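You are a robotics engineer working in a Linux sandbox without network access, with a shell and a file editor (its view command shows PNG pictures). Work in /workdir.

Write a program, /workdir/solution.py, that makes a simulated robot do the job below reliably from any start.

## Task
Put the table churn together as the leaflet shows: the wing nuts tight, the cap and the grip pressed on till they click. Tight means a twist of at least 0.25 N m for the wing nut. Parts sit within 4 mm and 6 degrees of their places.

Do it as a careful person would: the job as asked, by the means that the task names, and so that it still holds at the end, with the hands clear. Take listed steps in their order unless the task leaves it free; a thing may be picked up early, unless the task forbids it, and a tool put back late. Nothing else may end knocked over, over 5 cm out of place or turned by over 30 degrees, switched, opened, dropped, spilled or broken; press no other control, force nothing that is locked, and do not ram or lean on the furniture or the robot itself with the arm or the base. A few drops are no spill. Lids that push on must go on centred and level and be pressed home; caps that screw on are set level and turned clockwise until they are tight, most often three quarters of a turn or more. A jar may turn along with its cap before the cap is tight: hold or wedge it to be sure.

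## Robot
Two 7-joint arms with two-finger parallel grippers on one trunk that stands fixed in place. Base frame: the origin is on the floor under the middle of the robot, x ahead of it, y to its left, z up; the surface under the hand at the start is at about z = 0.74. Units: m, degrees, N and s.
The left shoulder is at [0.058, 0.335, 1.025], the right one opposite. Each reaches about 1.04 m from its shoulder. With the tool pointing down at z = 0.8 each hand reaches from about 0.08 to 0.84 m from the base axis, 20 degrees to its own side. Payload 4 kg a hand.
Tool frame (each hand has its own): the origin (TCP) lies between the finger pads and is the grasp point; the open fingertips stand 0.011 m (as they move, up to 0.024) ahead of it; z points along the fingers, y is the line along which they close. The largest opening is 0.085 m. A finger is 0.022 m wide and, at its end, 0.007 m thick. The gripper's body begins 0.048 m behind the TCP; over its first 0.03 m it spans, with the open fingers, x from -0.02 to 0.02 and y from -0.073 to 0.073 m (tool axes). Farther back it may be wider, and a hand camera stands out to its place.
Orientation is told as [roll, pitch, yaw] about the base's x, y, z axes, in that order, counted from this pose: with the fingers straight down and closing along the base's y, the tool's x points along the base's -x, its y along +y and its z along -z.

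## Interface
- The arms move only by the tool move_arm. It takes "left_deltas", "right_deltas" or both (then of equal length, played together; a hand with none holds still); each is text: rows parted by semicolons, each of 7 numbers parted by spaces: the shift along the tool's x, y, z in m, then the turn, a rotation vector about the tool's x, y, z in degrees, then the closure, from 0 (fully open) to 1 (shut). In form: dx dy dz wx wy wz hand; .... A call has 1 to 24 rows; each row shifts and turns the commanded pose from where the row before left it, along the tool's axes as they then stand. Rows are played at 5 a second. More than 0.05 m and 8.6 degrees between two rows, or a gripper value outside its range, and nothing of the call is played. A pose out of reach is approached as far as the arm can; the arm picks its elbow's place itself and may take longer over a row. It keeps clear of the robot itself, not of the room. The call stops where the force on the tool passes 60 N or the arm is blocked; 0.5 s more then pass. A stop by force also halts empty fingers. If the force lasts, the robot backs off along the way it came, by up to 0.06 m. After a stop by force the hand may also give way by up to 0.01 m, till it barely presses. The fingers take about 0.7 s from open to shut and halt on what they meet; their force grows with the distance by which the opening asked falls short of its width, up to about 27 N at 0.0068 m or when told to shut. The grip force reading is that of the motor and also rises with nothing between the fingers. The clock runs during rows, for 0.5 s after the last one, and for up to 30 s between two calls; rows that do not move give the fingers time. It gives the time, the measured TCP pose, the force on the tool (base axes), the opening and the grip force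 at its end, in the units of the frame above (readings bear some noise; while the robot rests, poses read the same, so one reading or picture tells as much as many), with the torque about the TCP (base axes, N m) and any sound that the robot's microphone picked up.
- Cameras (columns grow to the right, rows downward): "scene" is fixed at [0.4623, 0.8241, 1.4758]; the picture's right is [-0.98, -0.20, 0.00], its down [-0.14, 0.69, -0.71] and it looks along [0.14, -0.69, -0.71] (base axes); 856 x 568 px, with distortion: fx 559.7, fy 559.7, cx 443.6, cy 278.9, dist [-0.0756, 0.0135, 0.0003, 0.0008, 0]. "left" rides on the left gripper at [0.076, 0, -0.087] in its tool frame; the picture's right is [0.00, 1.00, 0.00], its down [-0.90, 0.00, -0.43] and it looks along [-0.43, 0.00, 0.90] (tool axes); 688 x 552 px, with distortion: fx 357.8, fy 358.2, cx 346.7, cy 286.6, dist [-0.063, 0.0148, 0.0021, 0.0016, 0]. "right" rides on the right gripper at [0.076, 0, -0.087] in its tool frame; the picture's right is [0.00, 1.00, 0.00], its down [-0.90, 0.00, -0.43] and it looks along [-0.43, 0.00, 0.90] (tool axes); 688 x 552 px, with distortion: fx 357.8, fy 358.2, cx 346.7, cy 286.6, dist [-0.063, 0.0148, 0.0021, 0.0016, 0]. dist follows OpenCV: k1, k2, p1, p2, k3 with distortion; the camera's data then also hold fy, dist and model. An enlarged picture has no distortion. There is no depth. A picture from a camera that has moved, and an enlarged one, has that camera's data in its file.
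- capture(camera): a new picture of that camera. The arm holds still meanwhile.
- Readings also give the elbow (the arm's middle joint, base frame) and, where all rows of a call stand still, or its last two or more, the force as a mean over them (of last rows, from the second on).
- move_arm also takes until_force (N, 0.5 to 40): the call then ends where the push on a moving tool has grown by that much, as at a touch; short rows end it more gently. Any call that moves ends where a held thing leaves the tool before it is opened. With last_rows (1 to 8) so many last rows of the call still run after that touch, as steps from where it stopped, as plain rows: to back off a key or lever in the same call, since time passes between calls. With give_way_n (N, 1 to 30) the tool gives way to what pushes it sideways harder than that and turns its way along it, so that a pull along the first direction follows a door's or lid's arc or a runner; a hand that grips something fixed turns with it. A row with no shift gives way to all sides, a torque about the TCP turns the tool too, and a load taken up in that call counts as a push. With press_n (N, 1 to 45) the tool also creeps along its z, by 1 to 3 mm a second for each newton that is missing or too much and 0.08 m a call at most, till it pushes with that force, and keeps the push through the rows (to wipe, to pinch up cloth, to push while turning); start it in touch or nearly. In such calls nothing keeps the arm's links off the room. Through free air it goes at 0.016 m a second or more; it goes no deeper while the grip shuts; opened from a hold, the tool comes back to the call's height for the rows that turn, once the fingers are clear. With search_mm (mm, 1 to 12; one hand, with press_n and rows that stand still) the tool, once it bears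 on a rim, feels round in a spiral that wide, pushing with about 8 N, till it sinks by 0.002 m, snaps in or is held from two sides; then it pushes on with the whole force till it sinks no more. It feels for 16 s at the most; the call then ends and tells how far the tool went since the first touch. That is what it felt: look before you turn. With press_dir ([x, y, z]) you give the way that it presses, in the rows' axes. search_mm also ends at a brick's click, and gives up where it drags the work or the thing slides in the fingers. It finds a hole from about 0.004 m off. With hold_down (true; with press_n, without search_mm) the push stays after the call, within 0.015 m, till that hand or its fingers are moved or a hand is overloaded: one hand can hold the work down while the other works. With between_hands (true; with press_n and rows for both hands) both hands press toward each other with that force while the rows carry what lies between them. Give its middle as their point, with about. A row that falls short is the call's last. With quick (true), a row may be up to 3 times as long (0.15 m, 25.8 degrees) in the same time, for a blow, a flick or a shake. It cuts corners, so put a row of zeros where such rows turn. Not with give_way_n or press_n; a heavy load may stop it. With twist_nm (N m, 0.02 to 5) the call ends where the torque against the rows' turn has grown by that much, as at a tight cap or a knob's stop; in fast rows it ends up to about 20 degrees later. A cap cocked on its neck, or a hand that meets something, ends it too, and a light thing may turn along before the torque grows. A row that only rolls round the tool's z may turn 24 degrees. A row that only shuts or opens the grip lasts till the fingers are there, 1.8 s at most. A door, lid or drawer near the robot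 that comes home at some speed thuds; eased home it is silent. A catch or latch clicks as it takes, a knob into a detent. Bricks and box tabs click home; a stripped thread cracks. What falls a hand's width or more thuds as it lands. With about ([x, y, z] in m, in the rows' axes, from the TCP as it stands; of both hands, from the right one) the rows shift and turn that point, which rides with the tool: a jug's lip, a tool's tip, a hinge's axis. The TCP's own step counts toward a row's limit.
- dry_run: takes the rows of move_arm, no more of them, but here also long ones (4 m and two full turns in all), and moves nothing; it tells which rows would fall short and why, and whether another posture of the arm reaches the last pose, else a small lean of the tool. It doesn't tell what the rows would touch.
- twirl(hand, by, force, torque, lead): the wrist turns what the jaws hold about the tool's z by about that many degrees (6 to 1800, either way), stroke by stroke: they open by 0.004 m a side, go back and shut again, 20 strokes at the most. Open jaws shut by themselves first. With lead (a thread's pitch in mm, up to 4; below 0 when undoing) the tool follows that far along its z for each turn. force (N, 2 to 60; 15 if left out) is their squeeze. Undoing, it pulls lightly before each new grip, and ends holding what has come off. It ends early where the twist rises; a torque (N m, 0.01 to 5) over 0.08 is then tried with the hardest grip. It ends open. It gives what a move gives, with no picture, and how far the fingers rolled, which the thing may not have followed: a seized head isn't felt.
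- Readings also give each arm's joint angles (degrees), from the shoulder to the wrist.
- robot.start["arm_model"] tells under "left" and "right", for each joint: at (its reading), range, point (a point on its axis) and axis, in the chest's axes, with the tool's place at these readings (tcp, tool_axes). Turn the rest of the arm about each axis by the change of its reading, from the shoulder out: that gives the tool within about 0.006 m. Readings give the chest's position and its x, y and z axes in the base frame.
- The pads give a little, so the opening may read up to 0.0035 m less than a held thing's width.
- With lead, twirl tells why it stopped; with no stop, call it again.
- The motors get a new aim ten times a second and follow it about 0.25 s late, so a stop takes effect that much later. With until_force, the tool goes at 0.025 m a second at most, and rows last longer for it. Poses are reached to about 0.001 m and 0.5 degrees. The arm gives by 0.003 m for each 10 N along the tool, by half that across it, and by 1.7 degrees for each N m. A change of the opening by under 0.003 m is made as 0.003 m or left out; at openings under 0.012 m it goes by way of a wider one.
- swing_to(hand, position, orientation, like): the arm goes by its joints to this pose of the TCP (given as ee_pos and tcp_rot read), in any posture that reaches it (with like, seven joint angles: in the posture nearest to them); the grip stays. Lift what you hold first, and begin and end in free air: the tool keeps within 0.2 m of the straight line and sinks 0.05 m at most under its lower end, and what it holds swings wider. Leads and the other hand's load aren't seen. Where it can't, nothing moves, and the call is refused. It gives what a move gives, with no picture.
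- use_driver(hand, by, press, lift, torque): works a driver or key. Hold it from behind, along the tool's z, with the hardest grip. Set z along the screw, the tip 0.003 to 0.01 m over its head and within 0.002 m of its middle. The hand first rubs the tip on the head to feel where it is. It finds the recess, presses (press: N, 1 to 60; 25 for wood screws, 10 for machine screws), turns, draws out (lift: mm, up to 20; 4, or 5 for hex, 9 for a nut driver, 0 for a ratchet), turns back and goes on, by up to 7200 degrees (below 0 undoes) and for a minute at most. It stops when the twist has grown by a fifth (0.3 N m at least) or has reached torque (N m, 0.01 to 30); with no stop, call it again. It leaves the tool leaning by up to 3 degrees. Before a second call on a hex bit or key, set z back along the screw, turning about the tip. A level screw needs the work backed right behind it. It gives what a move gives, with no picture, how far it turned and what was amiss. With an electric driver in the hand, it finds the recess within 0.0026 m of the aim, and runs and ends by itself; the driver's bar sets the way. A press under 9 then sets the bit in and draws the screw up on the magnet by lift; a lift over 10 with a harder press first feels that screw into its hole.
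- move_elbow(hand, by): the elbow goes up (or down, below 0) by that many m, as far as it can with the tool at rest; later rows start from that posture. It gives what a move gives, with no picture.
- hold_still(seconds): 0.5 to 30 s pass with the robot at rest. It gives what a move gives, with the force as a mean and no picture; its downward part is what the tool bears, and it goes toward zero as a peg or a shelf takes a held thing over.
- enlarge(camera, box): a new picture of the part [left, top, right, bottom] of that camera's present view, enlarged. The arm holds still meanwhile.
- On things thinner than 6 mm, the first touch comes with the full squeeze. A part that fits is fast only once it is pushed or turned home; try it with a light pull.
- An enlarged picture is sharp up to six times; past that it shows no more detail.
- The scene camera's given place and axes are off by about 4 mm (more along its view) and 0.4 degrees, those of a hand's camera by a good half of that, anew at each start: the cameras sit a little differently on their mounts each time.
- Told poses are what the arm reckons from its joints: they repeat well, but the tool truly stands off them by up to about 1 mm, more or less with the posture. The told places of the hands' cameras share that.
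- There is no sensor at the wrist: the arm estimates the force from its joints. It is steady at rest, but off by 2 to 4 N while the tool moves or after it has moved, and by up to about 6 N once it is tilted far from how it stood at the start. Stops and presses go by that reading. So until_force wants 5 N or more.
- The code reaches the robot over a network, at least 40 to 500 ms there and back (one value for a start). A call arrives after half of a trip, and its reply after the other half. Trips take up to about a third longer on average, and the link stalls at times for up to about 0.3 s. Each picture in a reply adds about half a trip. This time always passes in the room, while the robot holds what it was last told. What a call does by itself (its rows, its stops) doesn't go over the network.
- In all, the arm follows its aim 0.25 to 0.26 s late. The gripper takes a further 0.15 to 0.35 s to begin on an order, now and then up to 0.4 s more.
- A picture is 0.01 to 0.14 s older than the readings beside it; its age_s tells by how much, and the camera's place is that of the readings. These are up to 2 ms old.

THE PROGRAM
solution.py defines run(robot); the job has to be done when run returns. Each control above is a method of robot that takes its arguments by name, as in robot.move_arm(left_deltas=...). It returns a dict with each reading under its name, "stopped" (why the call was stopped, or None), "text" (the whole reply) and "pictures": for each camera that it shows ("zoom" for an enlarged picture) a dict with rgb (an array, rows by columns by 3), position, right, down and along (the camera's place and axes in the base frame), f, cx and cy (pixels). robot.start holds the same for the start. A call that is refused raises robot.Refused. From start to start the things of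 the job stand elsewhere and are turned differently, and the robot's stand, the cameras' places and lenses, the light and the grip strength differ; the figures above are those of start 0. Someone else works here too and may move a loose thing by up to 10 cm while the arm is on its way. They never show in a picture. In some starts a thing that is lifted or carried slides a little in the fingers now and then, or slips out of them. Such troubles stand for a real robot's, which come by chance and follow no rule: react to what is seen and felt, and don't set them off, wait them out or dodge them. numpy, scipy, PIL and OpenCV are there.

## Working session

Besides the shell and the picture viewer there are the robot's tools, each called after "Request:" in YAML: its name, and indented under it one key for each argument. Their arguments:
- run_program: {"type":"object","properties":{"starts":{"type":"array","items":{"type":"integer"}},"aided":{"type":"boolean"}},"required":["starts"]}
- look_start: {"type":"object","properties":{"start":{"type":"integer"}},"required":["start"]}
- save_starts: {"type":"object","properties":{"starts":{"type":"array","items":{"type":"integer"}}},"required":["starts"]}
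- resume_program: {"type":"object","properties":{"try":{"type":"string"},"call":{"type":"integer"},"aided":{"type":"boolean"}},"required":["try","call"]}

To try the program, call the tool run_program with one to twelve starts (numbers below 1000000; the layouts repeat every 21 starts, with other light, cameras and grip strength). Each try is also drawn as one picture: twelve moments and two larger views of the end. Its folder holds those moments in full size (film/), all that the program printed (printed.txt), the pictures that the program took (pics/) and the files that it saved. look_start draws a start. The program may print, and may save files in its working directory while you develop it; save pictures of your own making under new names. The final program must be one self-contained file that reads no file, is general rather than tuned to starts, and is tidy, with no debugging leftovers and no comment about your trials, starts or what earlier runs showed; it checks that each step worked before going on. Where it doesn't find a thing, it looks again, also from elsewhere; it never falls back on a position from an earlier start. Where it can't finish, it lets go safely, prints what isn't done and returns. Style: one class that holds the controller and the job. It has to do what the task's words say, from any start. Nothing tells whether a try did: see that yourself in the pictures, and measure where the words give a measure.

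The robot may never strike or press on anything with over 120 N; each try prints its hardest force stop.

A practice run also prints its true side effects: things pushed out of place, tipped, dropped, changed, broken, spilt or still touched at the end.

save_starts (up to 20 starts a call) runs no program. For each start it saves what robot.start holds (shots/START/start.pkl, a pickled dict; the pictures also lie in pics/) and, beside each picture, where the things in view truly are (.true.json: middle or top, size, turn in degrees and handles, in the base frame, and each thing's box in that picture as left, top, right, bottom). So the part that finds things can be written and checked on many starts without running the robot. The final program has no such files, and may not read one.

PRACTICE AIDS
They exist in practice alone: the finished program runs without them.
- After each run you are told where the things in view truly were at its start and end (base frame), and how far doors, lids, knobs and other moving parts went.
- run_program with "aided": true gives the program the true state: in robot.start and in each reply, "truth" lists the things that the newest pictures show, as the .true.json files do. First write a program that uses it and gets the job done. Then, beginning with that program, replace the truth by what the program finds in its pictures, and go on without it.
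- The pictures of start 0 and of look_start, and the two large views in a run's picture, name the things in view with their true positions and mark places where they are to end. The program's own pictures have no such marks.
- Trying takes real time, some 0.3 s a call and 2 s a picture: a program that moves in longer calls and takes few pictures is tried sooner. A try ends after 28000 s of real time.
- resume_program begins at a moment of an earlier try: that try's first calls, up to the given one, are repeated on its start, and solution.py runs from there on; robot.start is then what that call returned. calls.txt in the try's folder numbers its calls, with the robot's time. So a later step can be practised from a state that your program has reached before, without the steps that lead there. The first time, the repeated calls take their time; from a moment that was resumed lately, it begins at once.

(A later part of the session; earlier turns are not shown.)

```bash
    colour = full.colours[(seen.colours, *lookup(full, seen.pixels - (near + 0.7) * seen.normals))]
    return float(np.average(clear * (np.abs(offsets) < near) * np.sqrt(colour), weights=seen.weights))


def settle(view, model, pose, pivot, span, leeway, others=()):
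    """(support, pose) of the best fit near a pose; span is the range tried along (mm) and about (degrees)
    the pivot's axes before the pose is refined."""
    step = 0.0015
    turn_step = np.degrees(5 * step / model.size)
    poses = [pivot @ nudge(np.r_[0, 0, 0, np.radians(turn)]) @ inv(pivot) @ pose for turn in grid(turn_step, *span[3:])]
    shifts = grid(step, *np.divide(span[:3], 1000)) @ pivot[:3, :3].T
    fits = []
    for start in (pose, best_match(view, model, poses, shifts, step, others)[1]):
        fitted = refine(view, model, start, start @ inv(pose) @ pivot, leeway, others)
        fits.append((support(view, model, fitted, others), fitted))
    return max(fits, key=lambda fit: fit[0])


def search(view, model, rests, step, places):
    """(support, pose) of the likeliest of the places for a part, the best first.

    rests are the ways it may lie, as poses with its middle above the origin."""
    small, found = level(view, 2), []
    pixels = project(small, places + [0, 0, carry(rests[0], model.middle)[2]])
    spread = max(3, round(0.4 * model.size * pixels_per_metre(small, places.mean(axis=0))))
    presence = cv2.blur(small.colours[model.colours[0]], (spread, spread))
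    places = places[inside(small, pixels) & (presence[lookup(small, pixels)] > 0.15)]
    cells = np.round(places[:, :2] / 0.1)
    for cell in np.unique(cells, axis=0):
        here = places[(cells == cell).all(axis=1)]
        centre = here.mean(axis=0)
        found.append(best_match(view, model, [frame(centre) @ rest for rest in rests], here - centre, step))
    fits = []
    for score, pose in sorted(found, key=lambda entry: -entry[0])[:4]:
        span = (step * 1000, step * 1000, 0, 0, 0, 0)
        share, pose = settle(view, model, pose, frame(carry(pose, model.middle)), span, (9, 9, 0.3, 0.01, 0.01, 9))
        shown = len(visible(view, model, pose, ()).points) / max(1, len(outline(view, model, pose).points))
        fits.append((share * min(1.0, shown / 0.7), pose))
    return sorted(fits, key=lambda fit: -fit[0])


def calibrate(views, model, poses):
    """The error of the camera's mount and the model's pose, from views of it with the tool at several turns."""
    turns = np.vstack([np.c_[np.eye(2), -view.tool[:2, :2]] for view in views])
    plain = np.linalg.lstsq(turns, np.concatenate([pose[:2, 3] for pose in poses]), rcond=None)[0]
    error = np.r_[plain[2:], np.mean([pose[2, 3] for pose in poses]) - TABLE, 0, 0, 0]
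    pose = frame((*plain[:2], TABLE), heading(poses[0]))
    stiffness = 1 / np.r_[[0.002] * 3, [0.003] * 3, 1, 1, 1] ** 2
    for reach in (0.003, 0.002, 0.002, 0.0015, 0.001, 0.0007, 0.0005):
        normal, pull = np.diag(stiffness), -stiffness * np.r_[error, 0, 0, 0]
        for view in views:
            seen, offsets, weights = residuals(correct(view, error), model, pose, reach)
            rates = np.c_[-slopes(view, seen, mount_frame(view)), slopes(view, seen, pose)[:, [0, 1, 5]]]
            normal, pull = normal + rates.T @ (rates * weights[:, None]), pull + rates.T @ (weights * offsets)
        change = np.linalg.solve(normal, pull)
        error, pose = error + change[:6], pose @ nudge(np.r_[change[6:8], 0, 0, 0, change[8]])
    return error, pose
'''
open('/workdir/src/c_vision.py','w').write(s)
E
cat > src/d_job.py <<'E'


# ---------------------------------------------------------------- the controller and the job

FOUND = 0.45
ON_TABLE = (9, 9, 2, 0.01, 0.01, 9)
ANY_WAY = (5, 5, 5, 3, 3, 9)


class ChurnAssembler:
    """Drives both arms through the job. A step that goes wrong raises RuntimeError and is tried again."""

    def __init__(self, robot):
        self.robot = robot
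        self.readings = dict(robot.start)
        self.heard = ""
        self.closure = {hand: 0.0 for hand in SIDES}
        self.mount_error = {hand: np.zeros(6) for hand in SIDES}
        self.whole_view = {}
        self.loose = {}      # part: its pose where it was last seen
        self.fitted = {}     # part: its pose in the tub's frame
        self.held = {}       # hand: (part, its pose in the tool frame)
        self.tub = None

    # ------------------------------------------------------------ arms

    def take(self, reply):
        self.readings.update(reply)
        self.heard += str(reply.get("heard") or "")
        return reply

    def tool(self, hand):
        roll, pitch, yaw = self.readings[f"{hand}_tcp_rot"]
        return frame(self.readings[f"{hand}_ee_pos"], yaw, pitch, roll) @ DOWN

    def opening(self, hand):
        return self.readings[f"{hand}_opening"]

    def push(self, hand):
        return self.readings[f"{hand}_contact_force"][2]

    @staticmethod
    def to_wrist(hand, pose):
        """From the shoulder to the wrist."""
        return pose[:3, 3] - HAND * pose[:3, 2] - [0.058, 0.335 * SIDES[hand], 1.025]

    def bearing(self, hand, pose):
        x, y, _ = self.to_wrist(hand, pose)
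        return np.degrees(np.arctan2(y, x))

    def wind(self, hand, pose, about=165):
        """How far the wrist is turned in a pose; it can go from about 0 to 330 degrees."""
        return about + wrap(SIDES[hand] * (heading(pose) - self.bearing(hand, pose)) - about)

    def upright(self, hand, place, wind):
        """The tool pointing down at a place, with the wrist turned that far."""
        return frame(place, self.bearing(hand, frame(place) @ DOWN) + SIDES[hand] * wind) @ DOWN

    def strain(self, hand, pose):
        """How far (m) a pose lies outside of what the arm does with ease."""
        arm, wind = self.to_wrist(hand, pose), self.wind(hand, pose)
        return (max(0.0, np.linalg.norm(arm) - ARM) + max(0.0, 0.3 - np.hypot(*arm[:2]))
                + max(0.0, 3 - wind, wind - 322) * 0.002)

    def within_reach(self, hand, pose):
        """The pose, drawn in level toward the shoulder if the arm is too short for it."""
        arm = self.to_wrist(hand, pose)
        share = min(1.0, np.sqrt(max((ARM + 0.008) ** 2 - arm[2] ** 2, 0.01)) / np.hypot(*arm[:2]))
        return frame(arm * [share - 1, share - 1, 0]) @ pose

    def play(self, hand, rows, **limits):
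        """Plays rows of shifts and turns; tells whether they ran to their end."""
        for first in range(0, len(rows), 24):
            text = "; ".join(" ".join(f"{value:.5f}" for value in (*row, self.closure[hand])) for row in rows[first:first + 24])
            if self.take(self.robot.move_arm(**{f"{hand}_deltas": text}, **limits))["stopped"]:
                return False
        return True

    def move(self, hand, *goals, step=0.035, **limits):
        """Goes straight from goal to goal, turning the way that the wrist allows."""
        def terms(pose, about):
            roll, pitch, _ = Rotation.from_matrix((pose @ DOWN)[:3, :3]).as_euler("xyz", degrees=True)
            yaw = self.bearing(hand, pose) + SIDES[hand] * self.wind(hand, pose, about)
            return np.r_[pose[:3, 3], yaw + wrap(np.degrees(np.arctan2(-pose[1, 0], -pose[0, 0])) - yaw), pitch, roll]

        pose, rows = self.tool(hand), []
        start = terms(pose, 170 - self.readings[f"{hand}_joint angles"][6])
        for goal in goals:
            end = terms(goal, 165)
            count = int(np.ceil(max(np.linalg.norm(end[:3] - start[:3]) / step, np.abs(end[3:] - start[3:]).sum() / 8, 1)))
            for between in np.linspace(start, end, count + 1)[1:]:
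                following = self.within_reach(hand, frame(between[:3], *between[3:]) @ DOWN)
                change, pose = inv(pose) @ following, following
                rows.append(np.r_[change[:3, 3], Rotation.from_matrix(change[:3, :3]).as_rotvec(degrees=True)])
            rows.append(np.zeros(6))
            start = end
        return self.play(hand, rows, **limits)

    def go(self, hand, *goals, exact=False):
        """A move through free air; with exact, what is left of the way is made up."""
        for _ in range(4 if exact else 1):
            if not self.move(hand, *goals):
                raise RuntimeError(f"the {hand} arm stopped: {self.readings['stopped']}")
            goals = goals[-1:]
            left = inv(self.tool(hand)) @ goals[0]
            if np.linalg.norm(left[:3, 3]) < 0.0005 and Rotation.from_matrix(left[:3, :3]).magnitude() < 0.006:
                break

    def safe_height(self, hand, pose):
        """The TCP's height at which the hand, turned as in the pose, and its load pass over everything."""
        top = max([TABLE + 0.17] + [carry(place, model.points)[:, 2].max() for model, place in self.assembly()])
        hang = 0.025
        if hand in self.held:
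            name, grasp = self.held[hand]
            hang = max(hang, pose[2, 3] - carry(pose @ grasp, PARTS[name].model.points)[:, 2].min())
        return top + hang + 0.012

    def travel(self, hand, goal, exact=False):
        """Up, across and down."""
        start = self.tool(hand)
        height = max(self.safe_height(hand, start), self.safe_height(hand, goal))
        over = [raised(pose, height - pose[2, 3]) for pose in (start, goal) if pose[2, 3] < height - 0.002]
        self.go(hand, *over, goal, exact=exact)

    def lower(self, hand, goal, force=7):
        """Goes gently to the goal or till something is met; tells how far above the goal it ended."""
        free = self.push(hand)
        for _ in range(3):
            if self.move(hand, goal, step=0.005, until_force=force) or self.push(hand) - free > 0.6 * force:
                break
        return self.tool(hand)[2, 3] - goal[2, 3]

    def fingers(self, hand, width):
        self.closure[hand] = float(np.clip(1 - width / 0.085, 0, 1))
        self.play(hand, [np.zeros(6)])

    def let_go(self, hand, width):
        """Opens the fingers and draws them up."""
        self.held.pop(hand, None)
        self.fingers(hand, width)
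        pose = self.tool(hand)
        self.go(hand, raised(pose, max(0.03, self.safe_height(hand, pose) - pose[2, 3])))

    def park(self, hand):
        self.travel(hand, self.upright(hand, (0.47, 0.47 * SIDES[hand], 1.03), 20))

    def clearance(self, hand_pose, opening, spared):
        """How near (m) the hand comes to the things other than the spared part."""
        things = self.assembly() + [(PARTS[name].model, pose) for name, pose in self.loose.items() if name != spared]
        points = carry(inv(hand_pose), np.vstack([carry(pose, model.points[::3]) for model, pose in things]))
        points = points[np.hypot(*points[:, :2].T) < 0.13]
        pieces = gripper(round(opening * 1000)).solids + WRIST_AND_CAMERA.solids
        return min((points @ piece.planes[:, :3].T + piece.planes[:, 3]).max(axis=1).min(initial=1.0) for piece in pieces)

    # ------------------------------------------------------------ looking

    def view_of(self, hand, picture):
        return correct(make_view(picture, self.tool(hand), self.opening(hand)), self.mount_error[hand])

    def look(self, hand):
        self.whole_view[hand] = self.view_of(hand, self.take(self.robot.capture(camera=hand))["pictures"][hand])
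        return self.whole_view[hand]

    def look_at(self, hand, model, pose, margin=0.012):
        """A picture enlarged around a part."""
        whole = self.whole_view[hand]
        now = Record(lens=whole.lens, camera=self.tool(hand) @ whole.mount)
        pixels = project(now, carry(pose, model.points))
        border = margin * pixels_per_metre(now, carry(pose, model.middle))
        low, high = (np.array([edge(pixels.real), edge(pixels.imag)]) for edge in (np.min, np.max))
        size = np.array(whole.image.shape[1::-1])
        half = size * max(((high - low + 2 * border) / size).max(), 1 / 6) / 2
        if half[0] > 0.4 * size[0]:
            return self.look(hand)
        middle = np.clip((low + high) / 2, half, size - half)
        box = [int(value) for value in (*(middle - half), *(middle + half))]
        return self.view_of(hand, self.take(self.robot.enlarge(camera=hand, box=box))["pictures"]["zoom"])

    def assembly(self, without=None):
        """The tub and what is on it, as (shape, pose)."""
        if self.tub is None:
            return []
        poses = {"tub": np.eye(4), **self.fitted}
        return [(PARTS[name].model, self.tub @ pose) for name, pose in poses.items() if name != without]

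    def load(self, hand):
        return [(PARTS[name].model, self.tool(hand) @ grasp) for name, grasp in [self.held[hand]]] if hand in self.held else []

    @staticmethod
    def rests(name):
        """The ways in which a part can lie on the table."""
        spec = PARTS[name]
        turn_step = min(15, np.degrees(5 * spec.step / spec.model.size))
        ways = [(frame(), spec.period)] + ([(frame(pitch=90), 360)] if name == "grip" else [])
        poses = []
        for way, period in ways:
            way = way @ frame(-spec.model.middle)
            way = raised(way, -carry(way, spec.model.points)[:, 2].min())
            poses += [frame(yaw=turn) @ way for turn in np.arange(0, max(period, 1), turn_step)]
        return poses

    def spot(self, view, name, centre, radius):
        """The pose of a loose part that the view shows within radius of centre, or None."""
        spec = PARTS[name]
        places = np.r_[centre[:2], TABLE + (0 if name == "tub" else 0.003)] + grid(spec.step, radius, radius, 0)
        if name != "tub" and self.tub is not None:
            places = places[np.linalg.norm(places[:, :2] - self.tub[:2, 3], axis=1) > 0.085]
            places = places[~hidden(places, view.camera[:3, 3], self.assembly()[:1])]
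        twins = [pose for other, pose in self.loose.items() if other != name and PARTS[other].model is spec.model]
        for twin in twins:
            places = places[np.linalg.norm(places[:, :2] - twin[:2, 3], axis=1) > 0.015]
        fits = search(view, spec.model, self.rests(name), spec.step, places)
        return fits[0][1] if fits and fits[0][0] > FOUND else None

    def confirm(self, hand, name, pose):
        """The pose of a loose part from a close look where it should be, or None."""
        model = PARTS[name].model
        span = (6, 6, 0, 0, 0, 8 if PARTS[name].period or lean(pose) > 45 else 0)
        share, pose = settle(self.look_at(hand, model, pose), model, pose, frame(carry(pose, model.middle)),
                             span, ON_TABLE, self.assembly())
        return pose if share > FOUND else None

    def vantages(self, hand, last, height):
        """Poses from which to look: over the last known place, then over the table, the hand's own side first."""
        side = SIDES[hand]
        places = [(x, y * side, wind) for x, y, wind in (
            (0.58, 0.28, 15), (0.48, 0.36, 15), (0.68, 0.34, 15), (0.64, 0.14, 30), (0.48, 0.12, 30),
            (0.55, 0.52, 10), (0.52, -0.05, 40), (0.55, 0.3, 110), (0.55, 0.2, 200), (0.55, 0.25, 290))]
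        if last is not None:
            places = [(last[0], last[1], 20), (last[0] + 0.03, last[1], 60), *places]
        return [self.within_reach(hand, self.upright(hand, (max(x, 0.45), y, height), wind)) for x, y, wind in places]

    def find(self, hand, name):
        """Looks for a loose part, from more and more places."""
        last = self.loose.pop(name, None)
        last = None if last is None else carry(last, PARTS[name].model.middle)
        self.fingers(hand, 0.085)
        for pose in self.vantages(hand, last, max(1.02 if PARTS[name].hand == "left" else 0, self.safe_height(hand, DOWN))):
            self.travel(hand, pose)
            view = self.look(hand)
            for centre, radius in ([] if last is None else [(last, 0.02)]) + [(pose[:3, 3], 0.25)]:
                found = self.spot(view, name, centre, radius)
                found = None if found is None else self.confirm(hand, name, found)
                if found is not None:
                    self.loose[name] = found
                    return found
        raise RuntimeError(f"the {name} is nowhere to be seen")

    def find_tub(self, hand):
        """Measures the tub from where the hand is; if it has been moved, looks for it."""
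        if self.tub is not None and self.see_tub(hand, self.look(hand), self.tub):
            return
        centre = (0.56, 0.02) if self.tub is None else self.tub[:2, 3]
        for shift, wind in (((0, 0), 35), ((0.08, 0.06), 35), ((-0.08, -0.06), 35), ((0, 0), 130), ((0, 0), 220)):
            place = (*(np.add(centre, shift) * 0.8 + [0.11, 0]), max(1.07, self.safe_height(hand, self.tool(hand))))
            self.travel(hand, self.within_reach(hand, self.upright(hand, place, wind)))
            view = self.look(hand)
            found = self.spot(view, "tub", centre, 0.22)
            if found is not None and self.see_tub(hand, view, found):
                return
        raise RuntimeError("the tub is nowhere to be seen")

    def see_tub(self, hand, view, pose):
        if self.tub is not None and abs(wrap(heading(pose) - heading(self.tub))) > 90:
            pose = pose @ frame(yaw=180)
        others = [(PARTS[name].model, pose @ place) for name, place in self.fitted.items()] + self.load(hand)
        share, pose = settle(view, SHAPES["tub"], pose, pose, (8, 8, 0, 0, 0, 4), (9, 9, 1, 0.01, 0.01, 3), others)
        if share > FOUND:
            self.tub = pose
        return share > FOUND

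    def see_held(self, hand):
        """Measures how the held part sits in the fingers, in which it can slide and swing."""
        name, grasp = self.held[hand]
        spec, tool = PARTS[name], self.tool(hand)
        if not self.holds(hand):
            raise RuntimeError(f"the {name} slipped out of the fingers")
        view = self.look_at(hand, spec.model, tool @ grasp)
        for span in ((4, 0, 4, 0, 4, 0), (12, 0, 12, 0, 24, 0)):
            share, pose = settle(view, spec.model, tool @ grasp, tool @ frame((0, 0, 0.015)), span, (5, 0.5, 5, 0.5, 4, 2))
            if share > FOUND:
                self.held[hand] = (name, inv(tool) @ pose)
                return
        raise RuntimeError(f"the {name} does not sit in the fingers as it should")

    def holds(self, hand):
        width = PARTS[self.held[hand][0]].width
        return max(0.0012, width - 0.005) < self.opening(hand) < width + 0.005

    # ------------------------------------------------------------ getting ready

    def survey(self):
        """Notes where the tub and the loose parts are."""
        self.park("right")
        self.find_tub("left")
        for hand, height in (("left", 1.05), ("right", 0.98)):
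            for pose in self.vantages(hand, None, height)[:3]:
                missing = [name for name, spec in PARTS.items() if spec.hand == hand and name not in ("tub", *self.loose)]
                if missing:
                    self.travel(hand, pose)
                    view = self.look(hand)
                for name in missing:
                    found = self.spot(view, name, pose[:3, 3], 0.25)
                    if found is not None:
                        self.loose[name] = found

    def tub_strain(self, tub):
        """How far (m) the hardest poses of the job lie beyond easy reach with the tub at this pose."""
        work = [("left", 0, 1.06), ("right", 0, 1.01), ("right", 0.093, 0.965), ("right", -0.093, 0.965)]
        return max(self.strain(hand, self.upright(hand, (*carry(tub, (x, 0, 0))[:2], z), 90)) for hand, x, z in work)

    def free_table(self, view, points):
        """Which points on the table are bare wood or covered by the tub."""
        small = level(view, 2)
        pixels = project(small, points)
        bare = cv2.blur(small.colours[COLOURS.index("wood")], (3, 3))[lookup(small, pixels)] > 0.5
        solid_tub = Record(solids=[Record(**{**vars(piece), "bore": 0.0}) for piece in SHAPES["tub"].solids])
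        return bare & inside(small, pixels) | hidden(points + [0, 0, 0.001], view.camera[:3, 3], [(solid_tub, self.tub)])

    def choose_tub_place(self, view):
        """The nearest place on bare table at which both arms can work on the tub."""
        ring = circle(0.088, 0.0, sides=24)
        options = []
        for shift in grid(0.01, 0.24, 0.12, 0):
            if shift[0] > 0.03:
                continue
            way = self.tub[:3, 3] * [1, 1, 0] + [0, 0, TABLE] + np.linspace(0, 1, 6)[1:, None] * shift
            if self.free_table(view, (way[:, None] + ring).reshape(-1, 3)).mean() < 0.99:
                continue
            for turn in (0, -25, 25, -50, 50):
                pose = frame(shift) @ self.tub @ frame(yaw=turn)
                crowding = sum(max(0.0, 0.19 - apart(pose, other)) for other in self.loose.values())
                options.append((40 * self.tub_strain(pose) + 5 * crowding + np.linalg.norm(shift) + abs(turn) * 0.002, pose))
        return min(options, key=lambda option: option[0])[1] if options else self.tub

    def bring_tub_near(self):
        """Slides the tub, held by its wall, to where both arms reach over it."""
        for _ in range(3):
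            if self.tub_strain(self.tub) < 0.004:
                return
            hand = "left" if self.tub[1, 3] > 0 else "right"
            self.park("right" if hand == "left" else "left")
            self.travel(hand, self.upright(hand, (0.5, self.tub[1, 3], 1.08), 25) @ frame(pitch=-8))
            self.find_tub(hand)
            goal = self.choose_tub_place(self.whole_view[hand])
            if self.tub_strain(goal) > self.tub_strain(self.tub) - 0.002:
                return
            self.slide_tub(hand, goal)

    def slide_tub(self, hand, goal):
        grasps = [frame(yaw=around) @ frame((0.0765, 0, 0.113), flip) @ DOWN
                  for around in (*range(45, 136, 15), *range(225, 316, 15)) for flip in (90, -90)]
        pull = (goal - self.tub)[:3, 3]

        def cost(grasp):
            ends = [raised(self.tub @ grasp, 0.09), goal @ grasp]
            lead = (self.tub[:3, :3] @ grasp[:3, 3]) @ pull / (np.linalg.norm(pull) + 1e-6)
            turn = abs(self.wind(hand, ends[0]) - self.wind(hand, ends[1]))
            return sum(20 * self.strain(hand, pose) for pose in ends) + (turn > 120) - lead

        grasp = min(grasps, key=cost)
        self.fingers(hand, 0.04)
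        self.travel(hand, raised(self.tub @ grasp, 0.09))
        self.find_tub(hand)
        self.travel(hand, raised(self.tub @ grasp, 0.09))
        if self.lower(hand, self.tub @ grasp) < 0.006:
            self.fingers(hand, 0)
            if 0.005 < self.opening(hand) < 0.016:
                self.move(hand, goal @ grasp, step=0.008)
                self.tub = frame((*(self.tool(hand) @ inv(grasp))[:2, 3], TABLE), heading(self.tool(hand) @ inv(grasp)))
        self.let_go(hand, 0.04)
        self.fingers(hand, 0.085)
        self.travel(hand, self.upright(hand, (*self.tub[:2, 3], 1.04), 35))
        self.find_tub(hand)

    def calibrate_camera(self, hand):
        """Finds how the hand's camera sits on its mount by looking into the tub at four turns of the wrist."""
        self.mount_error[hand] = np.zeros(6)
        self.fingers(hand, 0.085)
        self.travel(hand, self.upright(hand, (*self.tub[:2, 3], 1.02), 20))
        self.find_tub(hand)
        views, poses, place = [], [], (*self.tub[:2, 3], 0.97)
        for wind in (20, 110, 200, 290):
            self.go(hand, self.upright(hand, place, wind))
            views.append(self.look(hand))
            if not self.see_tub(hand, views[-1], self.tub):
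                raise RuntimeError("the tub did not stay in view")
            poses.append(self.tub)
        error, pose = calibrate(views, SHAPES["tub"], poses)
        if min(support(correct(view, error), SHAPES["tub"], pose) for view in views) < FOUND:
            raise RuntimeError(f"the {hand} camera's views of the tub do not agree")
        self.mount_error[hand], self.tub = error, pose

    # ------------------------------------------------------------ picking up

    @staticmethod
    def grasps(name):
        """Tool poses in the part's frame that hold it along its axis."""
        spec = PARTS[name]
        height = spec.tips + fingertip(spec.width)
        if name == "can":
            return [frame(yaw=turn) @ frame((0, side * 0.0434, height)) @ DOWN for turn in range(0, 360, 15) for side in (1, -1)]
        turns = {0: range(0, 360, 15), 90: range(0, 360, 45), 180: (0, 180), 360: (0, 180)}[spec.period]
        return [frame((0, 0, height), turn) @ DOWN for turn in turns]

    def effort(self, hand, name, pose):
        """What speaks against closing the fingers on a part at this tool pose; under 1 it is fine."""
        squeeze = max(0.0, 0.008 - self.clearance(pose, PARTS[name].opening, name))
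        return 100 * self.strain(hand, pose) + 80 * squeeze + self.wind(hand, pose) / 1500

    def seize(self, hand, name, grasp):
        """Takes a loose part by the given grasp, after a last look at it, and lifts it a little."""
        spec = PARTS[name]
        back = frame((0, 0, spec.tips - spec.model.points[:, 2].max() - 0.02 if lean(self.loose[name]) < 45 else -0.05))
        self.fingers(hand, 0.085 if name == "can" else spec.opening + 0.015)
        self.travel(hand, self.loose[name] @ grasp @ back)
        pose = self.confirm(hand, name, self.loose[name])
        if pose is None:
            raise RuntimeError(f"the {name} is no longer where it was")
        self.loose[name] = pose
        self.closure[hand] = 1 - spec.opening / 0.085
        self.go(hand, pose @ grasp @ back, exact=True)
        if self.lower(hand, pose @ grasp) > 0.004:
            raise RuntimeError(f"the fingers met something over the {name}")
        self.fingers(hand, 0)
        self.held[hand] = (name, inv(self.tool(hand)) @ pose)
        if not self.holds(hand):
            self.let_go(hand, spec.opening)
            raise RuntimeError(f"the fingers missed the {name}")
        self.go(hand, raised(self.tool(hand), 0.025))
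        self.held[hand] = (name, inv(grasp))

    def pick_up(self, name):
        hand = PARTS[name].hand
        pose = self.find(hand, name)
        if lean(pose) > 20:
            self.stand_up(hand, name)
            pose = self.find(hand, name)

        def cost(grasp):
            lifted = raised(pose @ grasp, 0.17 if PARTS[name].hand == "left" else 0.05)
            return (self.effort(hand, name, pose @ grasp) + 30 * self.strain(hand, lifted)
                    + min(self.seat_cost(hand, name, seat, inv(grasp)) for seat in self.seats(name)))

        self.seize(hand, name, min(self.grasps(name), key=cost))

    def stand_up(self, hand, name):
        """Takes a lying part at a slant, swings it upright and sets it down."""
        pose = self.loose[name]
        axis = np.degrees(np.arctan2(pose[1, 2], pose[0, 2]))
        tool = frame((0, 0, 0), axis + 180, -25) @ DOWN
        tool[:3, 3] = carry(pose, (0, 0, 0.028)) - 0.0145 * tool[:3, 2]
        self.seize(hand, name, inv(pose) @ tool)
        self.go(hand, raised(self.tool(hand), 0.08))
        self.see_held(hand)
        grasp = self.held[hand][1]
        middle = carry(pose, PARTS[name].model.middle)
        stands = [frame((*middle[:2], TABLE + 0.001), turn) @ frame(yaw=-heading(inv(grasp))) @ inv(grasp) for turn in range(0, 360, 10)]
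        goal = min(stands, key=lambda stand: self.effort(hand, name, stand) + abs(self.wind(hand, stand) - 130) / 200)
        self.go(hand, frame(self.tool(hand)[:3, 3], heading(goal)) @ DOWN, raised(goal, 0.08), raised(goal, 0.025))
        self.lower(hand, goal, 6)
        self.loose[name] = self.tool(hand) @ grasp
        self.held.pop(hand)
        self.fingers(hand, 0.055)
        self.go(hand, raised(self.tool(hand), 0.11))

    def put_back(self, hand):
        """Sets what the hand still holds down where it came from."""
        name, grasp = self.held[hand]
        if self.holds(hand):
            goal = self.loose[name] @ inv(grasp)
            self.travel(hand, raised(goal, 0.02))
            self.lower(hand, raised(goal, -0.006), 6)
        self.let_go(hand, PARTS[name].opening)

    # ------------------------------------------------------------ fitting

    def seats(self, name):
        """The poses that a part may take on the churn."""
        spec = PARTS[name]
        place, yaw = carry(self.tub, (STUD_AT.get(name, 0), 0, spec.seat)), heading(self.tub)
        under = {"dasher": "can", "lid": "can", "crank": "dasher", "cap": "dasher", "grip": "crank"}.get(name)
        if under in self.fitted:
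            below = self.tub @ self.fitted[under]
            place[:2] = carry(below, {"can": (0, 0, 0.1), "dasher": (0, 0, 0.15), "crank": (CRANK_THROW, 0, 0.035)}[under])[:2]
            if name == "crank":
                yaw += wrap(heading(below) - yaw, 90)
        return [frame(place, yaw + turn) for turn in range(0, 360, {"dasher": 90, "bridge": 180, "crank": 180}.get(name, 15))]

    def seat_cost(self, hand, name, seat, grasp):
        pose = seat @ inv(grasp)
        cost = 100 * self.strain(hand, raised(pose, self.safe_height(hand, pose) - pose[2, 3]))
        cost += abs(self.wind(hand, pose) - 60) / (200 if name in STUD_AT else 2000)
        if name == "can":
            cost += abs((inv(self.tub) @ pose)[0, 1])
        if name == "crank":
            cost += np.linalg.norm(self.to_wrist(hand, seat @ frame((CRANK_THROW, 0, 0)) @ DOWN))
        return cost

    def see_peg(self, hand, name):
        """Measures the stud, shaft or pin that a part goes onto."""
        if name in STUD_AT:
            model, pose, owner = SHAPES["stud"], self.tub @ frame((STUD_AT[name], 0, 0)), "tub"
        else:
            owner = "crank" if name == "grip" else "dasher"
            model, pose = SHAPES["crank" if name == "grip" else "shaft end"], self.tub @ self.fitted[owner]
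        others = self.assembly(without=owner) + self.load(hand)
        pivot = frame(carry(pose, model.middle))
        span = (4, 4, 0, 0, 0, {"crank": 45, "grip": 8}.get(name, 0))
        share, found = settle(self.look_at(hand, model, pose), model, pose, pivot, span, (5, 5, 0.3, 0.1, 0.1, 9), others)
        if share < FOUND * 0.7:
            raise RuntimeError(f"the place of the {name} cannot be made out")
        if owner == "tub":
            self.tub = frame(carry(found, model.middle) - pivot[:3, 3]) @ self.tub
        else:
            self.fitted[owner] = inv(self.tub) @ found

    def line_up(self, hand, name):
        """Brings the held part over its measured place; gives that place."""
        def hover(seat):
            pose = seat @ inv(self.held[hand][1])
            return raised(pose, self.safe_height(hand, pose) - pose[2, 3])

        def nearest(seat):
            return min(self.seats(name), key=lambda other: abs(wrap(heading(other) - heading(seat))))

        for _ in range(3):
            seat = min(self.seats(name), key=lambda other: self.seat_cost(hand, name, other, self.held[hand][1]))
            aside = [hover(seat) @ frame((-0.025, side * 0.035, 0)) for side in (1, -1)]
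            self.travel(hand, min(aside, key=lambda pose: np.linalg.norm(self.to_wrist(hand, pose))))
            before = self.tub
            self.see_held(hand)
            self.find_tub(hand)
            if apart(before, self.tub) < 0.015:
                break
        if name in (*STUD_AT, "crank", "cap", "grip"):
            self.see_peg(hand, name)
        seat = nearest(seat)
        self.travel(hand, hover(seat))
        self.see_held(hand)
        return seat

    def insert(self, hand, name):
        """Lowers the held part onto its place till it rests there."""
        entry = {"can": 0.028, "dasher": 0.108, "lid": 0.077, "bridge": 0.046, "crank": 0.032, "cap": 0.018, "grip": 0.036}
        proud = 0.0095 if name in STUD_AT else 0.006 if name in ("cap", "grip") else 0.003
        for _ in range(3):
            seat = self.line_up(hand, name)
            goal = seat @ inv(self.held[hand][1])
            self.go(hand, raised(goal, entry.get(name, 0.02)), exact=True)
            short = self.lower(hand, raised(goal, -0.003)) - 0.003
            if short > proud and self.holds(hand):
                short = self.wiggle(hand, raised(goal, -0.003)) - 0.003
            if not self.holds(hand):
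                raise RuntimeError(f"the {name} slipped out of the fingers")
            if short < proud:
                return seat
        raise RuntimeError(f"the {name} does not go onto its place")

    def wiggle(self, hand, goal):
        """Eases a part that rests on an edge to all sides, with slight twists, till it sinks."""
        height = self.tool(hand)[2, 3] - goal[2, 3]
        for x, y, turn in ((1, 0, 3), (-1, 0, -3), (0, 1, 6), (0, -1, -6)):
            aim = goal @ frame((x * 0.0013, y * 0.0013, 0), turn)
            self.move(hand, raised(aim, height + 0.002))
            if self.lower(hand, aim) < height - 0.003:
                return self.lower(hand, goal)
        return height

    def press_home(self, hand, limit):
        """Pushes straight down till a click is heard or the push reaches the limit (N)."""
        self.heard = ""
        for _ in range(16):
            if "snap" in self.heard or "click" in self.heard or self.push(hand) > limit:
                break
            self.play(hand, [(0, 0, 0.001, 0, 0, 0)] * 2)
        return "snap" in self.heard or "click" in self.heard

    def snap_on(self, hand, name, seat):
        """Presses a part home in the grip, and if that is not firm enough, with the shut fingertips."""
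        clicked = "snap" in self.heard or self.press_home(hand, 20)
        pose = self.tool(hand)
        self.play(hand, [(0, 0, -0.0003 * max(0.0, self.push(hand) - 3), 0, 0, 0)])
        self.let_go(hand, PARTS[name].opening)
        if not clicked:
            top = frame(carry(seat, (0, 0, PARTS[name].model.points[:, 2].max() + 0.024)), heading(pose)) @ DOWN
            self.fingers(hand, 0)
            self.go(hand, raised(top, 0.015), exact=True)
            self.lower(hand, raised(top, -0.002))
            clicked = self.press_home(hand, 47)
            self.go(hand, raised(top, 0.04))
        return clicked

    def twist(self, hand):
        return self.readings[f"{hand}_moment"][2]

    def screw_down(self, hand, name):
        """Turns the nut half a turn at a time till it is tight."""
        start = self.tool(hand)
        lowest = self.tub[2, 3] + PARTS[name].seat + PARTS[name].tips + fingertip(PARTS[name].width)
        first_wind, idle = self.wind(hand, start), self.twist(hand)
        for stroke in range(1, 21):
            left = max(15.0, first_wind + 180 - self.wind(hand, self.tool(hand)))
            row = np.array([0, 0, THREAD_PITCH / 360, 0, 0, 1]) * left / np.ceil(left / 15)
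            if self.play(hand, [row] * int(np.ceil(left / 15)), twist_nm=0.35):
                idle = self.twist(hand) if stroke < 8 else idle
            elif self.tighten(hand, idle):
                self.let_go(hand, 0.05)
                return True
            self.fingers(hand, 0.05)
            now = self.tool(hand)
            axis = frame((*start[:2, 3], max(lowest, start[2, 3] - stroke * THREAD_PITCH / 2)), heading(now)) @ DOWN
            self.move(hand, axis)
            self.play(hand, [(0, 0, 0, 0, 0, -22.5)] * 8)
            self.fingers(hand, 0)
            if not self.holds(hand):
                break
        self.let_go(hand, 0.05)
        return False

    def tighten(self, hand, idle):
        """Turns on in small steps till the nut takes well over the twist that counts as tight."""
        for _ in range(10):
            if self.twist(hand) - idle > 0.42:
                return True
            self.play(hand, [(0, 0, 0, 0, 0, 2.5)] * 2)
        return self.twist(hand) - idle > 0.33

    def see_fitted(self, hand, name, seat):
        """Checks by sight that a part sits on its place, and notes how."""
        spec = PARTS[name]
        self.fitted[name] = inv(self.tub) @ seat
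        self.fingers(hand, 0.085)
        self.travel(hand, self.upright(hand, (*seat[:2, 3], self.safe_height(hand, DOWN) + 0.02), self.wind(hand, self.tool(hand))))
        self.find_tub(hand)
        seat = self.tub @ self.fitted.pop(name)
        span = (4, 4, 3, 0, 0, 90 if name in STUD_AT else 10 if spec.period else 0)
        view = self.look_at(hand, spec.model, seat)
        share, pose = settle(view, spec.model, seat, frame(carry(seat, spec.model.middle)), span, ANY_WAY, self.assembly())
        if share < FOUND * 0.7 or apart(pose, seat) > 0.004 or abs(pose[2, 3] - seat[2, 3]) > 0.0025 or lean(pose) > 5:
            raise RuntimeError(f"the {name} does not sit on its place")
        self.fitted[name] = inv(self.tub) @ pose
        self.loose.pop(name, None)

    def fit(self, name):
        hand = PARTS[name].hand
        self.pick_up(name)
        self.heard = ""
        seat = self.insert(hand, name)
        if name in STUD_AT:
            if not self.screw_down(hand, name):
                raise RuntimeError(f"the {name} did not get tight")
        elif name in ("cap", "grip"):
            if not self.snap_on(hand, name, seat):
                raise RuntimeError(f"the {name} did not click")
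        else:
            self.let_go(hand, PARTS[name].opening - 0.008)
        self.see_fitted(hand, name, seat)

    def square_crank(self):
        """Turns the crank by its grip till it stands across the bridge, as the leaflet shows it."""
        hand, spec = "right", PARTS["grip"]
        crank, grip = (self.tub @ self.fitted[name] for name in ("crank", "grip"))
        hub = frame(crank[:3, 3])
        start = self.upright(hand, carry(grip, (0, 0, spec.tips + fingertip(spec.width))), 130)
        turns = [wrap(heading(self.tub) + side - heading(crank)) for side in (90, -90)]
        turn = min(turns, key=lambda by: np.linalg.norm(self.to_wrist(hand, hub @ frame(yaw=by) @ inv(hub) @ start)))
        self.fingers(hand, spec.opening)
        self.travel(hand, raised(start, 0.04), exact=True)
        self.lower(hand, start)
        self.fingers(hand, 0)
        about = [float(value) for value in carry(inv(self.tool(hand)), hub[:3, 3]) * [1, 1, 0]]
        self.play(hand, [(0, 0, 0, 0, 0, -turn / 18)] * 18, about=about)
        self.let_go(hand, spec.opening)
        turned = hub @ frame(yaw=turn) @ inv(hub)
        for name in ("dasher", "crank", "cap", "grip"):
            self.fitted[name] = inv(self.tub) @ turned @ self.tub @ self.fitted[name]
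        for name in ("crank", "cap", "grip"):
            self.see_fitted(hand, name, self.tub @ self.fitted[name])

    # ------------------------------------------------------------ the job

    def attempt(self, step, *arguments):
        """Does a step, and after a mishap frees the hands and does it again."""
        for _ in range(4):
            try:
                step(*arguments)
                return True
            except (RuntimeError, self.robot.Refused) as trouble:
                print(f"Trouble: {trouble}")
                self.free_hands()
        return False

    def free_hands(self):
        for hand in list(self.held):
            try:
                self.put_back(hand)
            except (RuntimeError, self.robot.Refused):
                self.held.pop(hand, None)
                self.fingers(hand, 0.085)

    def run(self):
        steps = [("finding the parts", self.survey), ("bringing the tub within reach", self.bring_tub_near),
                 ("clearing the way", self.park, "left"), ("setting up the right camera", self.calibrate_camera, "right"),
                 ("clearing the way", self.park, "right"), ("setting up the left camera", self.calibrate_camera, "left"),
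                 *[(f"the {name}", self.fit, name) for name in ("can", "dasher", "lid")],
                 ("clearing the way", self.park, "left"),
                 *[(f"the {name}", self.fit, name) for name in ("bridge", *STUD_AT, "crank", "cap", "grip")],
                 ("turning the crank across the bridge", self.square_crank)]
        while steps and self.attempt(*steps[0][1:]):
            steps.pop(0)
        for hand in SIDES:
            self.attempt(self.park, hand)
        print("Not done: " + ", ".join(step[0] for step in steps) if steps else "The churn is put together.")


def run(robot):
    ChurnAssembler(robot).run()
E
cat > dev/hooks.py <<'E'


# ======== development only
import pickle, time, traceback
np.set_printoptions(precision=1, suppress=True, linewidth=200)
_DEV = Record(n=0, me=None, truth={}, t0=time.time())
def _p(pose): return '%s y%.1f l%.1f' % (pose[:3, 3] * 1000, heading(pose), lean(pose))
def _name(model): return [k for k, v in SHAPES.items() if v is model][0]
def _log(*a): print('%6.1f' % _DEV.me.readings['clock'], *a)
def _draw(view, seen):
    im = np.clip(255 * (view.image[..., ::-1] / 255) ** 0.8, 0, 255).astype(np.uint8).copy()
    for p, n in zip(seen.pixels, seen.normals):
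        a, b = p + 1j * n * 1.5, p - 1j * n * 1.5
        cv2.line(im, (int(a.real * 16), int(a.imag * 16)), (int(b.real * 16), int(b.imag * 16)), (0, 255, 0), 1, cv2.LINE_AA, 4)
    return im
_settle, _search = settle, search
_quiet = [False]
def settle(view, model, pose, pivot, span, leeway, others=()):
    share, found = _settle(view, model, pose, pivot, span, leeway, others)
    if not _quiet[0]:
        _DEV.n += 1
        d = inv(pivot) @ found @ inv(pose) @ pivot
        _log('  fit#%d v%d %s %.2f' % (_DEV.n, view.id, _name(model), share), _p(found), 'moved', d[:3, 3] * 1000, Rotation.from_matrix(d[:3, :3]).as_rotvec(degrees=True))
        cv2.imwrite('f%03d.jpg' % _DEV.n, _draw(view, visible(view, model, found, others)))
        pickle.dump((view.id, _name(model), pose, pivot, span, leeway, [(_name(m), p) for m, p in others]), open('f%03d.pkl' % _DEV.n, 'wb'))
    return share, found
def search(view, model, rests, step, places):
    _quiet[0] = True; t = time.process_time()
    try: fits = _search(view, model, rests, step, places)
    finally: _quiet[0] = False
    _log('  search v%d %s %.1fs' % (view.id, _name(model), time.process_time() - t), ' | '.join('%.2f %s' % (s, _p(p)) for s, p in fits[:2]))
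    return fits
class Dev(ChurnAssembler):
    views = 0
    def take(self, reply):
        if reply.get('stopped'): _log('  STOP', reply['stopped'][:110])
        if reply.get('heard'): _log('  HEARD', reply['heard'])
        if 'out of reach' in reply['text']: _log('  REACH', [l for l in reply['text'].split('\n') if 'out of reach' in l][0][:120])
        for t in reply.get('truth') or []: _DEV.truth[t['name'] + ('%.1f' % t['centre'][2] if 'nut' in t['name'] else '')] = t
        return super().take(reply)
    def view_of(self, hand, picture):
        v = super().view_of(hand, picture); self.views += 1; v.id = self.views
        pickle.dump(({**picture, 'rgb': cv2.imencode('.jpg', picture['rgb'], [1, 97])[1]}, self.tool(hand), self.opening(hand), self.mount_error[hand]), open('v%03d.pkl' % v.id, 'wb'))
        return v
    def state(self, h):
        r = self.readings
        return 'tcp %s F %s Mz %.2f o %.1f J %s' % (_p(self.tool(h) @ DOWN), np.array(r[h + '_contact_force']), r[h + '_moment'][2], r[h + '_opening'] * 1000, [int(j) for j in r[h + '_joint angles']])
    def lower(self, hand, goal, force=7):
        e = (self.tool(hand) - goal)[:3, 3] * 1000
        r = super().lower(hand, goal, force); _log('  lower from', e, 'to', (self.tool(hand) - goal)[:3, 3] * 1000, self.state(hand)); return r
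    def play(self, hand, rows, **k):
        r = super().play(hand, rows, **k)
        if 'twist_nm' in k or (len(rows) == 2 and np.any(rows[1])) or 'about' in k: _log('  play', self.state(hand))
        return r
    def fingers(self, hand, width):
        super().fingers(hand, width)
        if width == 0 and hand not in self.held: _log('  shut', self.state(hand))
    def calibrate_camera(self, hand):
        super().calibrate_camera(hand); e = self.mount_error[hand]; _log('  cal', e[:3] * 1000, (np.degrees(e[3:]) * 100).round(), _p(self.tub))
    def slide_tub(self, hand, goal):
        _log('  slide', hand, _p(self.tub), '->', _p(goal), 'strain %.3f -> %.3f' % (self.tub_strain(self.tub), self.tub_strain(goal))); super().slide_tub(hand, goal)
    def attempt(self, step, *a):
        _log('=== ', step.__name__, *a, 'real %.0f cpu %.0f' % (time.time() - _DEV.t0, time.process_time()))
        r = super().attempt(step, *a)
        if a and _DEV.truth and a[0] in PARTS:
            for k, t in _DEV.truth.items():
                if a[0].split()[-1] == t['name'].split()[-1] or 'tub' in k: _log('  TRUE', k, t['centre'], t['yaw'], t['tilt'], t['foot_top_z'])
        return r
def run(robot):
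    _DEV.me = Dev(robot)
    try: _DEV.me.run()
    except Exception: traceback.print_exc(); print(traceback.format_exc())
    for i in range(40): print('.')
E
cat > dev/build.py <<'E'
import sys,glob
s=''.join(open(f).read() for f in sorted(glob.glob('/workdir/src/*.py')))
open('/workdir/dev/sol.py','w').write(s)
for a in sys.argv[1:]: s+=open('/workdir/dev/%s.py'%('hooks' if a=='dev' else a)).read()
open('/workdir/solution.py','w').write(s); compile(s,'solution.py','exec')
E
python3 dev/build.py dev; cat > dev/t3.py <<'E'
import sys,time,pickle; sys.path.insert(0,'dev')
from sol import *
from lay import truth
np.set_printoptions(precision=3,suppress=True)
for s in eval(sys.argv[1]):
    st=pickle.load(open(f'shots/{s}/start.pkl','rb')); me=ChurnAssembler(Record(start=st)); t0=time.time()
    v=me.view_of('left',st['pictures']['left']); t=[t for t in truth(s) if t['name']=='churn tub'][0]
    f=me.spot(v,'tub',(0.56,0.02),0.22); t1=time.time()
    me.tub=frame((*t['centre'][:2],0.74),t['yaw']); g=me.choose_tub_place(v)
    print(s,'err',None if f is None else (round(apart(f,me.tub),4),round(wrap(heading(f)-t['yaw'],180))),me.tub[:2,3],'->',g[:2,3],round(wrap(heading(g)-t['yaw'])),'strain %.3f %.3f'%(me.tub_strain(me.tub),me.tub_strain(g)),'%.1fs %.1fs'%(t1-t0,time.time()-t1))
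E
export OMP_NUM_THREADS=1 OPENBLAS_NUM_THREADS=1; python3 dev/t3.py "range(0,10)" & python3 dev/t3.py "range(10,21)" > /tmp/o2; wait; cat /tmp/o2
```

```text
0 err (np.float64(0.0049), 2) [0.628 0.126] -> [0.548 0.056] 0 strain 0.097 0.000 3.4s 0.9s
1 err (np.float64(0.002), 0) [0.564 0.096] -> [0.504 0.066] 0 strain 0.062 0.000 3.2s 0.9s
2 err (np.float64(0.0034), 0) [0.566 0.099] -> [0.496 0.049] 0 strain 0.077 0.000 3.4s 0.8s
3 err (np.float64(0.0007), 4) [0.565 0.016] -> [0.555 0.006] 0 strain 0.013 0.000 4.0s 0.9s
4 err None [ 0.42  -0.063] -> [ 0.43  -0.063] 0 strain 0.000 0.000 3.8s 0.5s
5 err (np.float64(0.0042), -1) [0.638 0.023] -> [ 0.548 -0.017] 0 strain 0.092 0.000 3.3s 0.9s
6 err (np.float64(0.0058), -1) [ 0.598 -0.034] -> [ 0.558 -0.034] 0 strain 0.032 0.000 4.3s 1.0s
7 err (np.float64(0.0024), 1) [0.674 0.071] -> [0.594 0.021] 0 strain 0.085 0.000 3.4s 0.8s
8 err (np.float64(0.0032), 0) [0.602 0.129] -> [0.552 0.079] 0 strain 0.062 0.000 4.6s 1.0s
9 err (np.float64(0.0032), -1) [ 0.674 -0.031] -> [ 0.574 -0.031] 0 strain 0.074 0.000 4.0s 0.9s
10 err (np.float64(0.0015), 0) [0.622 0.036] -> [0.602 0.016] 0 strain 0.025 0.000 3.2s 0.9s
11 err (np.float64(0.0039), -5) [0.615 0.064] -> [0.545 0.004] 0 strain 0.084 0.000 3.7s 1.1s
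12 err None [ 0.646 -0.082] -> [ 0.566 -0.042] 0 strain 0.077 0.000 3.6s 0.9s
13 err (np.float64(0.0013), 0) [0.622 0.018] -> [ 0.552 -0.022] 0 strain 0.076 0.000 4.4s 1.1s
14 err (np.float64(0.0022), -6) [0.632 0.046] -> [ 0.562 -0.004] 0 strain 0.081 0.000 3.7s 1.1s
15 err (np.float64(0.0038), 2) [0.582 0.071] -> [0.532 0.021] 0 strain 0.063 0.000 4.2s 1.0s
16 err None [0.381 0.018] -> [0.381 0.018] 0 strain 0.000 0.000 3.8s 0.6s
17 err None [ 0.552 -0.074] -> [ 0.542 -0.074] 0 strain 0.006 0.000 3.4s 0.9s
18 err (np.float64(0.0014), 0) [0.642 0.105] -> [0.492 0.065] 0 strain 0.132 0.000 4.5s 1.2s
19 err (np.float64(0.0037), -1) [ 0.585 -0.066] -> [ 0.565 -0.046] 0 strain 0.024 0.000 5.7s 0.9s
20 err None [ 0.696 -0.041] -> [0.606 0.029] 0 strain 0.095 0.000 3.2s 0.5s
```

```bash
cd /workdir; sed -i 's/span, (9, 9, 0.3, 0.01, 0.01, 9))/span, (9, 9, 1.5, 0.01, 0.01, 9))/' src/c_vision.py; python3 dev/build.py dev
```

```text
(no output)
```

Request:
run_program:
  starts: [3]
  aided: true

```text
start 3: the program ran to its end; ended at 448 s after 204 calls; force stops 0; side effects: none; picture: runs/018_start3/film.png
truly, at the start (base frame, m): churn tub middle [0.565, 0.016, 0.825], turned 74.0 degrees; cream can middle [0.605, 0.39, 0.796], turned -77.0 degrees; dasher middle [0.553, 0.281, 0.826], turned -57.0 degrees; can lid middle [0.463, 0.361, 0.757], turned -77.0 degrees; red bridge middle [0.562, -0.195, 0.751], turned -2.0 degrees; black crank middle [0.463, -0.301, 0.766], turned 177.0 degrees; wing nut middle [0.644, -0.268, 0.754], turned -22.0 degrees; wing nut middle [0.642, -0.334, 0.754], turned 8.0 degrees; shaft cap middle [0.574, -0.261, 0.752], turned 26.0 degrees; wooden grip middle [0.557, -0.331, 0.767], turned -92.0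 degrees; cream can tray middle [0.547, 0.331, 0.747], turned -77.0 degrees; crank tray middle [0.559, -0.265, 0.747], turned -92.0 degrees; leaflet middle [0.884, 0.117, 0.873], turned -90.0 degrees
truly, at the end (base frame, m): churn tub middle [0.554, 0.006, 0.825], turned 72.0 degrees; cream can middle [0.555, 0.006, 0.806], turned -17.0 degrees; dasher middle [0.688, 0.351, 0.778], turned -53.0 degrees; can lid middle [0.463, 0.361, 0.757], turned -77.0 degrees; red bridge middle [0.562, -0.195, 0.751], turned -2.0 degrees; black crank middle [0.463, -0.301, 0.766], turned 177.0 degrees; wing nut middle [0.644, -0.268, 0.754], turned -22.0 degrees; wing nut middle [0.642, -0.334, 0.754], turned 8.0 degrees; shaft cap middle [0.574, -0.261, 0.752], turned 26.0 degrees; wooden grip middle [0.557, -0.331, 0.767], turned -92.0 degrees; cream can tray middle [0.547, 0.331, 0.747], turned -77.0 degrees; crank tray middle [0.559, -0.265, 0.747], turned -92.0 degrees
43. ] y35.0 l0.0 | 0.19 [649.3 329.  743.1] y86.4 l0.0
 332.9   search v53 dasher 2.4s 0.23 [906.3 322.1 743.2] y7.3 l0.0 | 0.22 [638.8 348.3 743. ] y41.7 l0.0
 337.9   search v54 dasher 2.3s 0.19 [844.3 223.5 743. ] y8.0 l0.0 | 0.18 [871.1 108.7 743.1] y4.6 l0.0
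 342.5   search v55 dasher 1.9s 0.11 [727.6  84.3 742.9] y70.2 l0.0 | 0.09 [707.5 263.6 743. ] y16.7 l0.0
 348.1   search v56 dasher 2.9s 0.29 [643.2 341.7 743.2] y37.4 l0.0 | 0.23 [662.6 315.4 742.5] y39.4 l0.0
 355.9   search v57 dasher 2.3s 0.12 [ 431.8 -209.9  742.9] y80.8 l0.0 | 0.12 [ 435.  -150.5  743. ] y5.6 l0.0
 362.3   search v58 dasher 2.5s 0.19 [664.7 298.5 743. ] y44.7 l0.0 | 0.16 [626.8 303.4 743. ] y28.1 l0.0
 368.1   search v59 dasher 2.0s 0.18 [321.4 186.9 743.2] y0.8 l0.0 | 0.16 [653.8 316.1 742.9] y33.4 l0.0
 373.8   search v60 dasher 2.3s 0.14 [630.1 346.3 743. ] y33.3 l0.0 | 0.13 [794.3 222.2 742.9] y79.1 l0.0
Trouble: the dasher is nowhere to be seen
 385.8   search v61 dasher 3.2s 0.20 [833.6 320.1 743.1] y-0.0 l0.0 | 0.20 [826.2 215.7 742.9] y-1.8 l0.0
 391.1   search v62 dasher 2.3s 0.22 [680.8 324.3 742.8] y34.6 l0.0 | 0.21 [651.  324.6 743. ] y86.4 l0.0
 396.1   search v63 dasher 2.5s 0.27 [637.3 345.6 742.9] y37.6 l0.0 | 0.27 [929.4 322.3 743. ] y8.2 l0.0
 401.1   search v64 dasher 2.3s 0.20 [875.  230.6 743. ] y7.8 l0.0 | 0.19 [838.  108.5 743. ] y89.5 l0.0
 405.7   search v65 dasher 1.8s 0.17 [711.1  85.5 743. ] y-3.4 l0.0 | 0.09 [710.1 264.7 743. ] y16.6 l0.0
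 411.2   search v66 dasher 2.6s 0.22 [637.2 336.6 743.1] y37.7 l0.0 | 0.20 [663.4 317.  743.2] y40.3 l0.0
 418.5   search v67 dasher 2.0s 0.14 [ 436.1 -142.1  743. ] y-1.9 l0.0 | 0.13 [ 503.8 -146.5  743.2] y1.1 l0.0
 424.6   search v68 dasher 2.4s 0.19 [663.1 325.2 743. ] y17.7 l0.0 | 0.17 [630.4 302.5 743. ] y34.0 l0.0
 430.2   search v69 dasher 2.1s 0.19 [321.2 186.7 742.8] y0.2 l0.0 | 0.18 [650.  327.9 743. ] y12.0 l0.0
 436.0   search v70 dasher 2.2s 0.14 [629.9 346.  743. ] y41.3 l0.0 | 0.12 [650.8 352.7 743. ] y28.4 l0.0
Trouble: the dasher is nowhere to be seen
 436.0   TRUE churn tub [0.554, 0.006, 0.825] 72.0 0 [0.74, 0.91]
 436.0   TRUE dasher [0.688, 0.351, 0.778] -53.0 90 [0.723, 0.834]
 436.0 ===  park left real 416 cpu 118
 446.4 ===  park right real 421 cpu 118
Not done: the dasher, the lid, clearing the way, the bridge, the first nut, the second nut, the crank, the cap, the grip, turning the crank across the bridge
.
.
.
.
.
.
.
.
.
.
.
.
.
.
.
.
.
.
.
.
.
.
.
.
.
.
.
.
.
.
.
.
.
.
.
.
.
.
.
.
```

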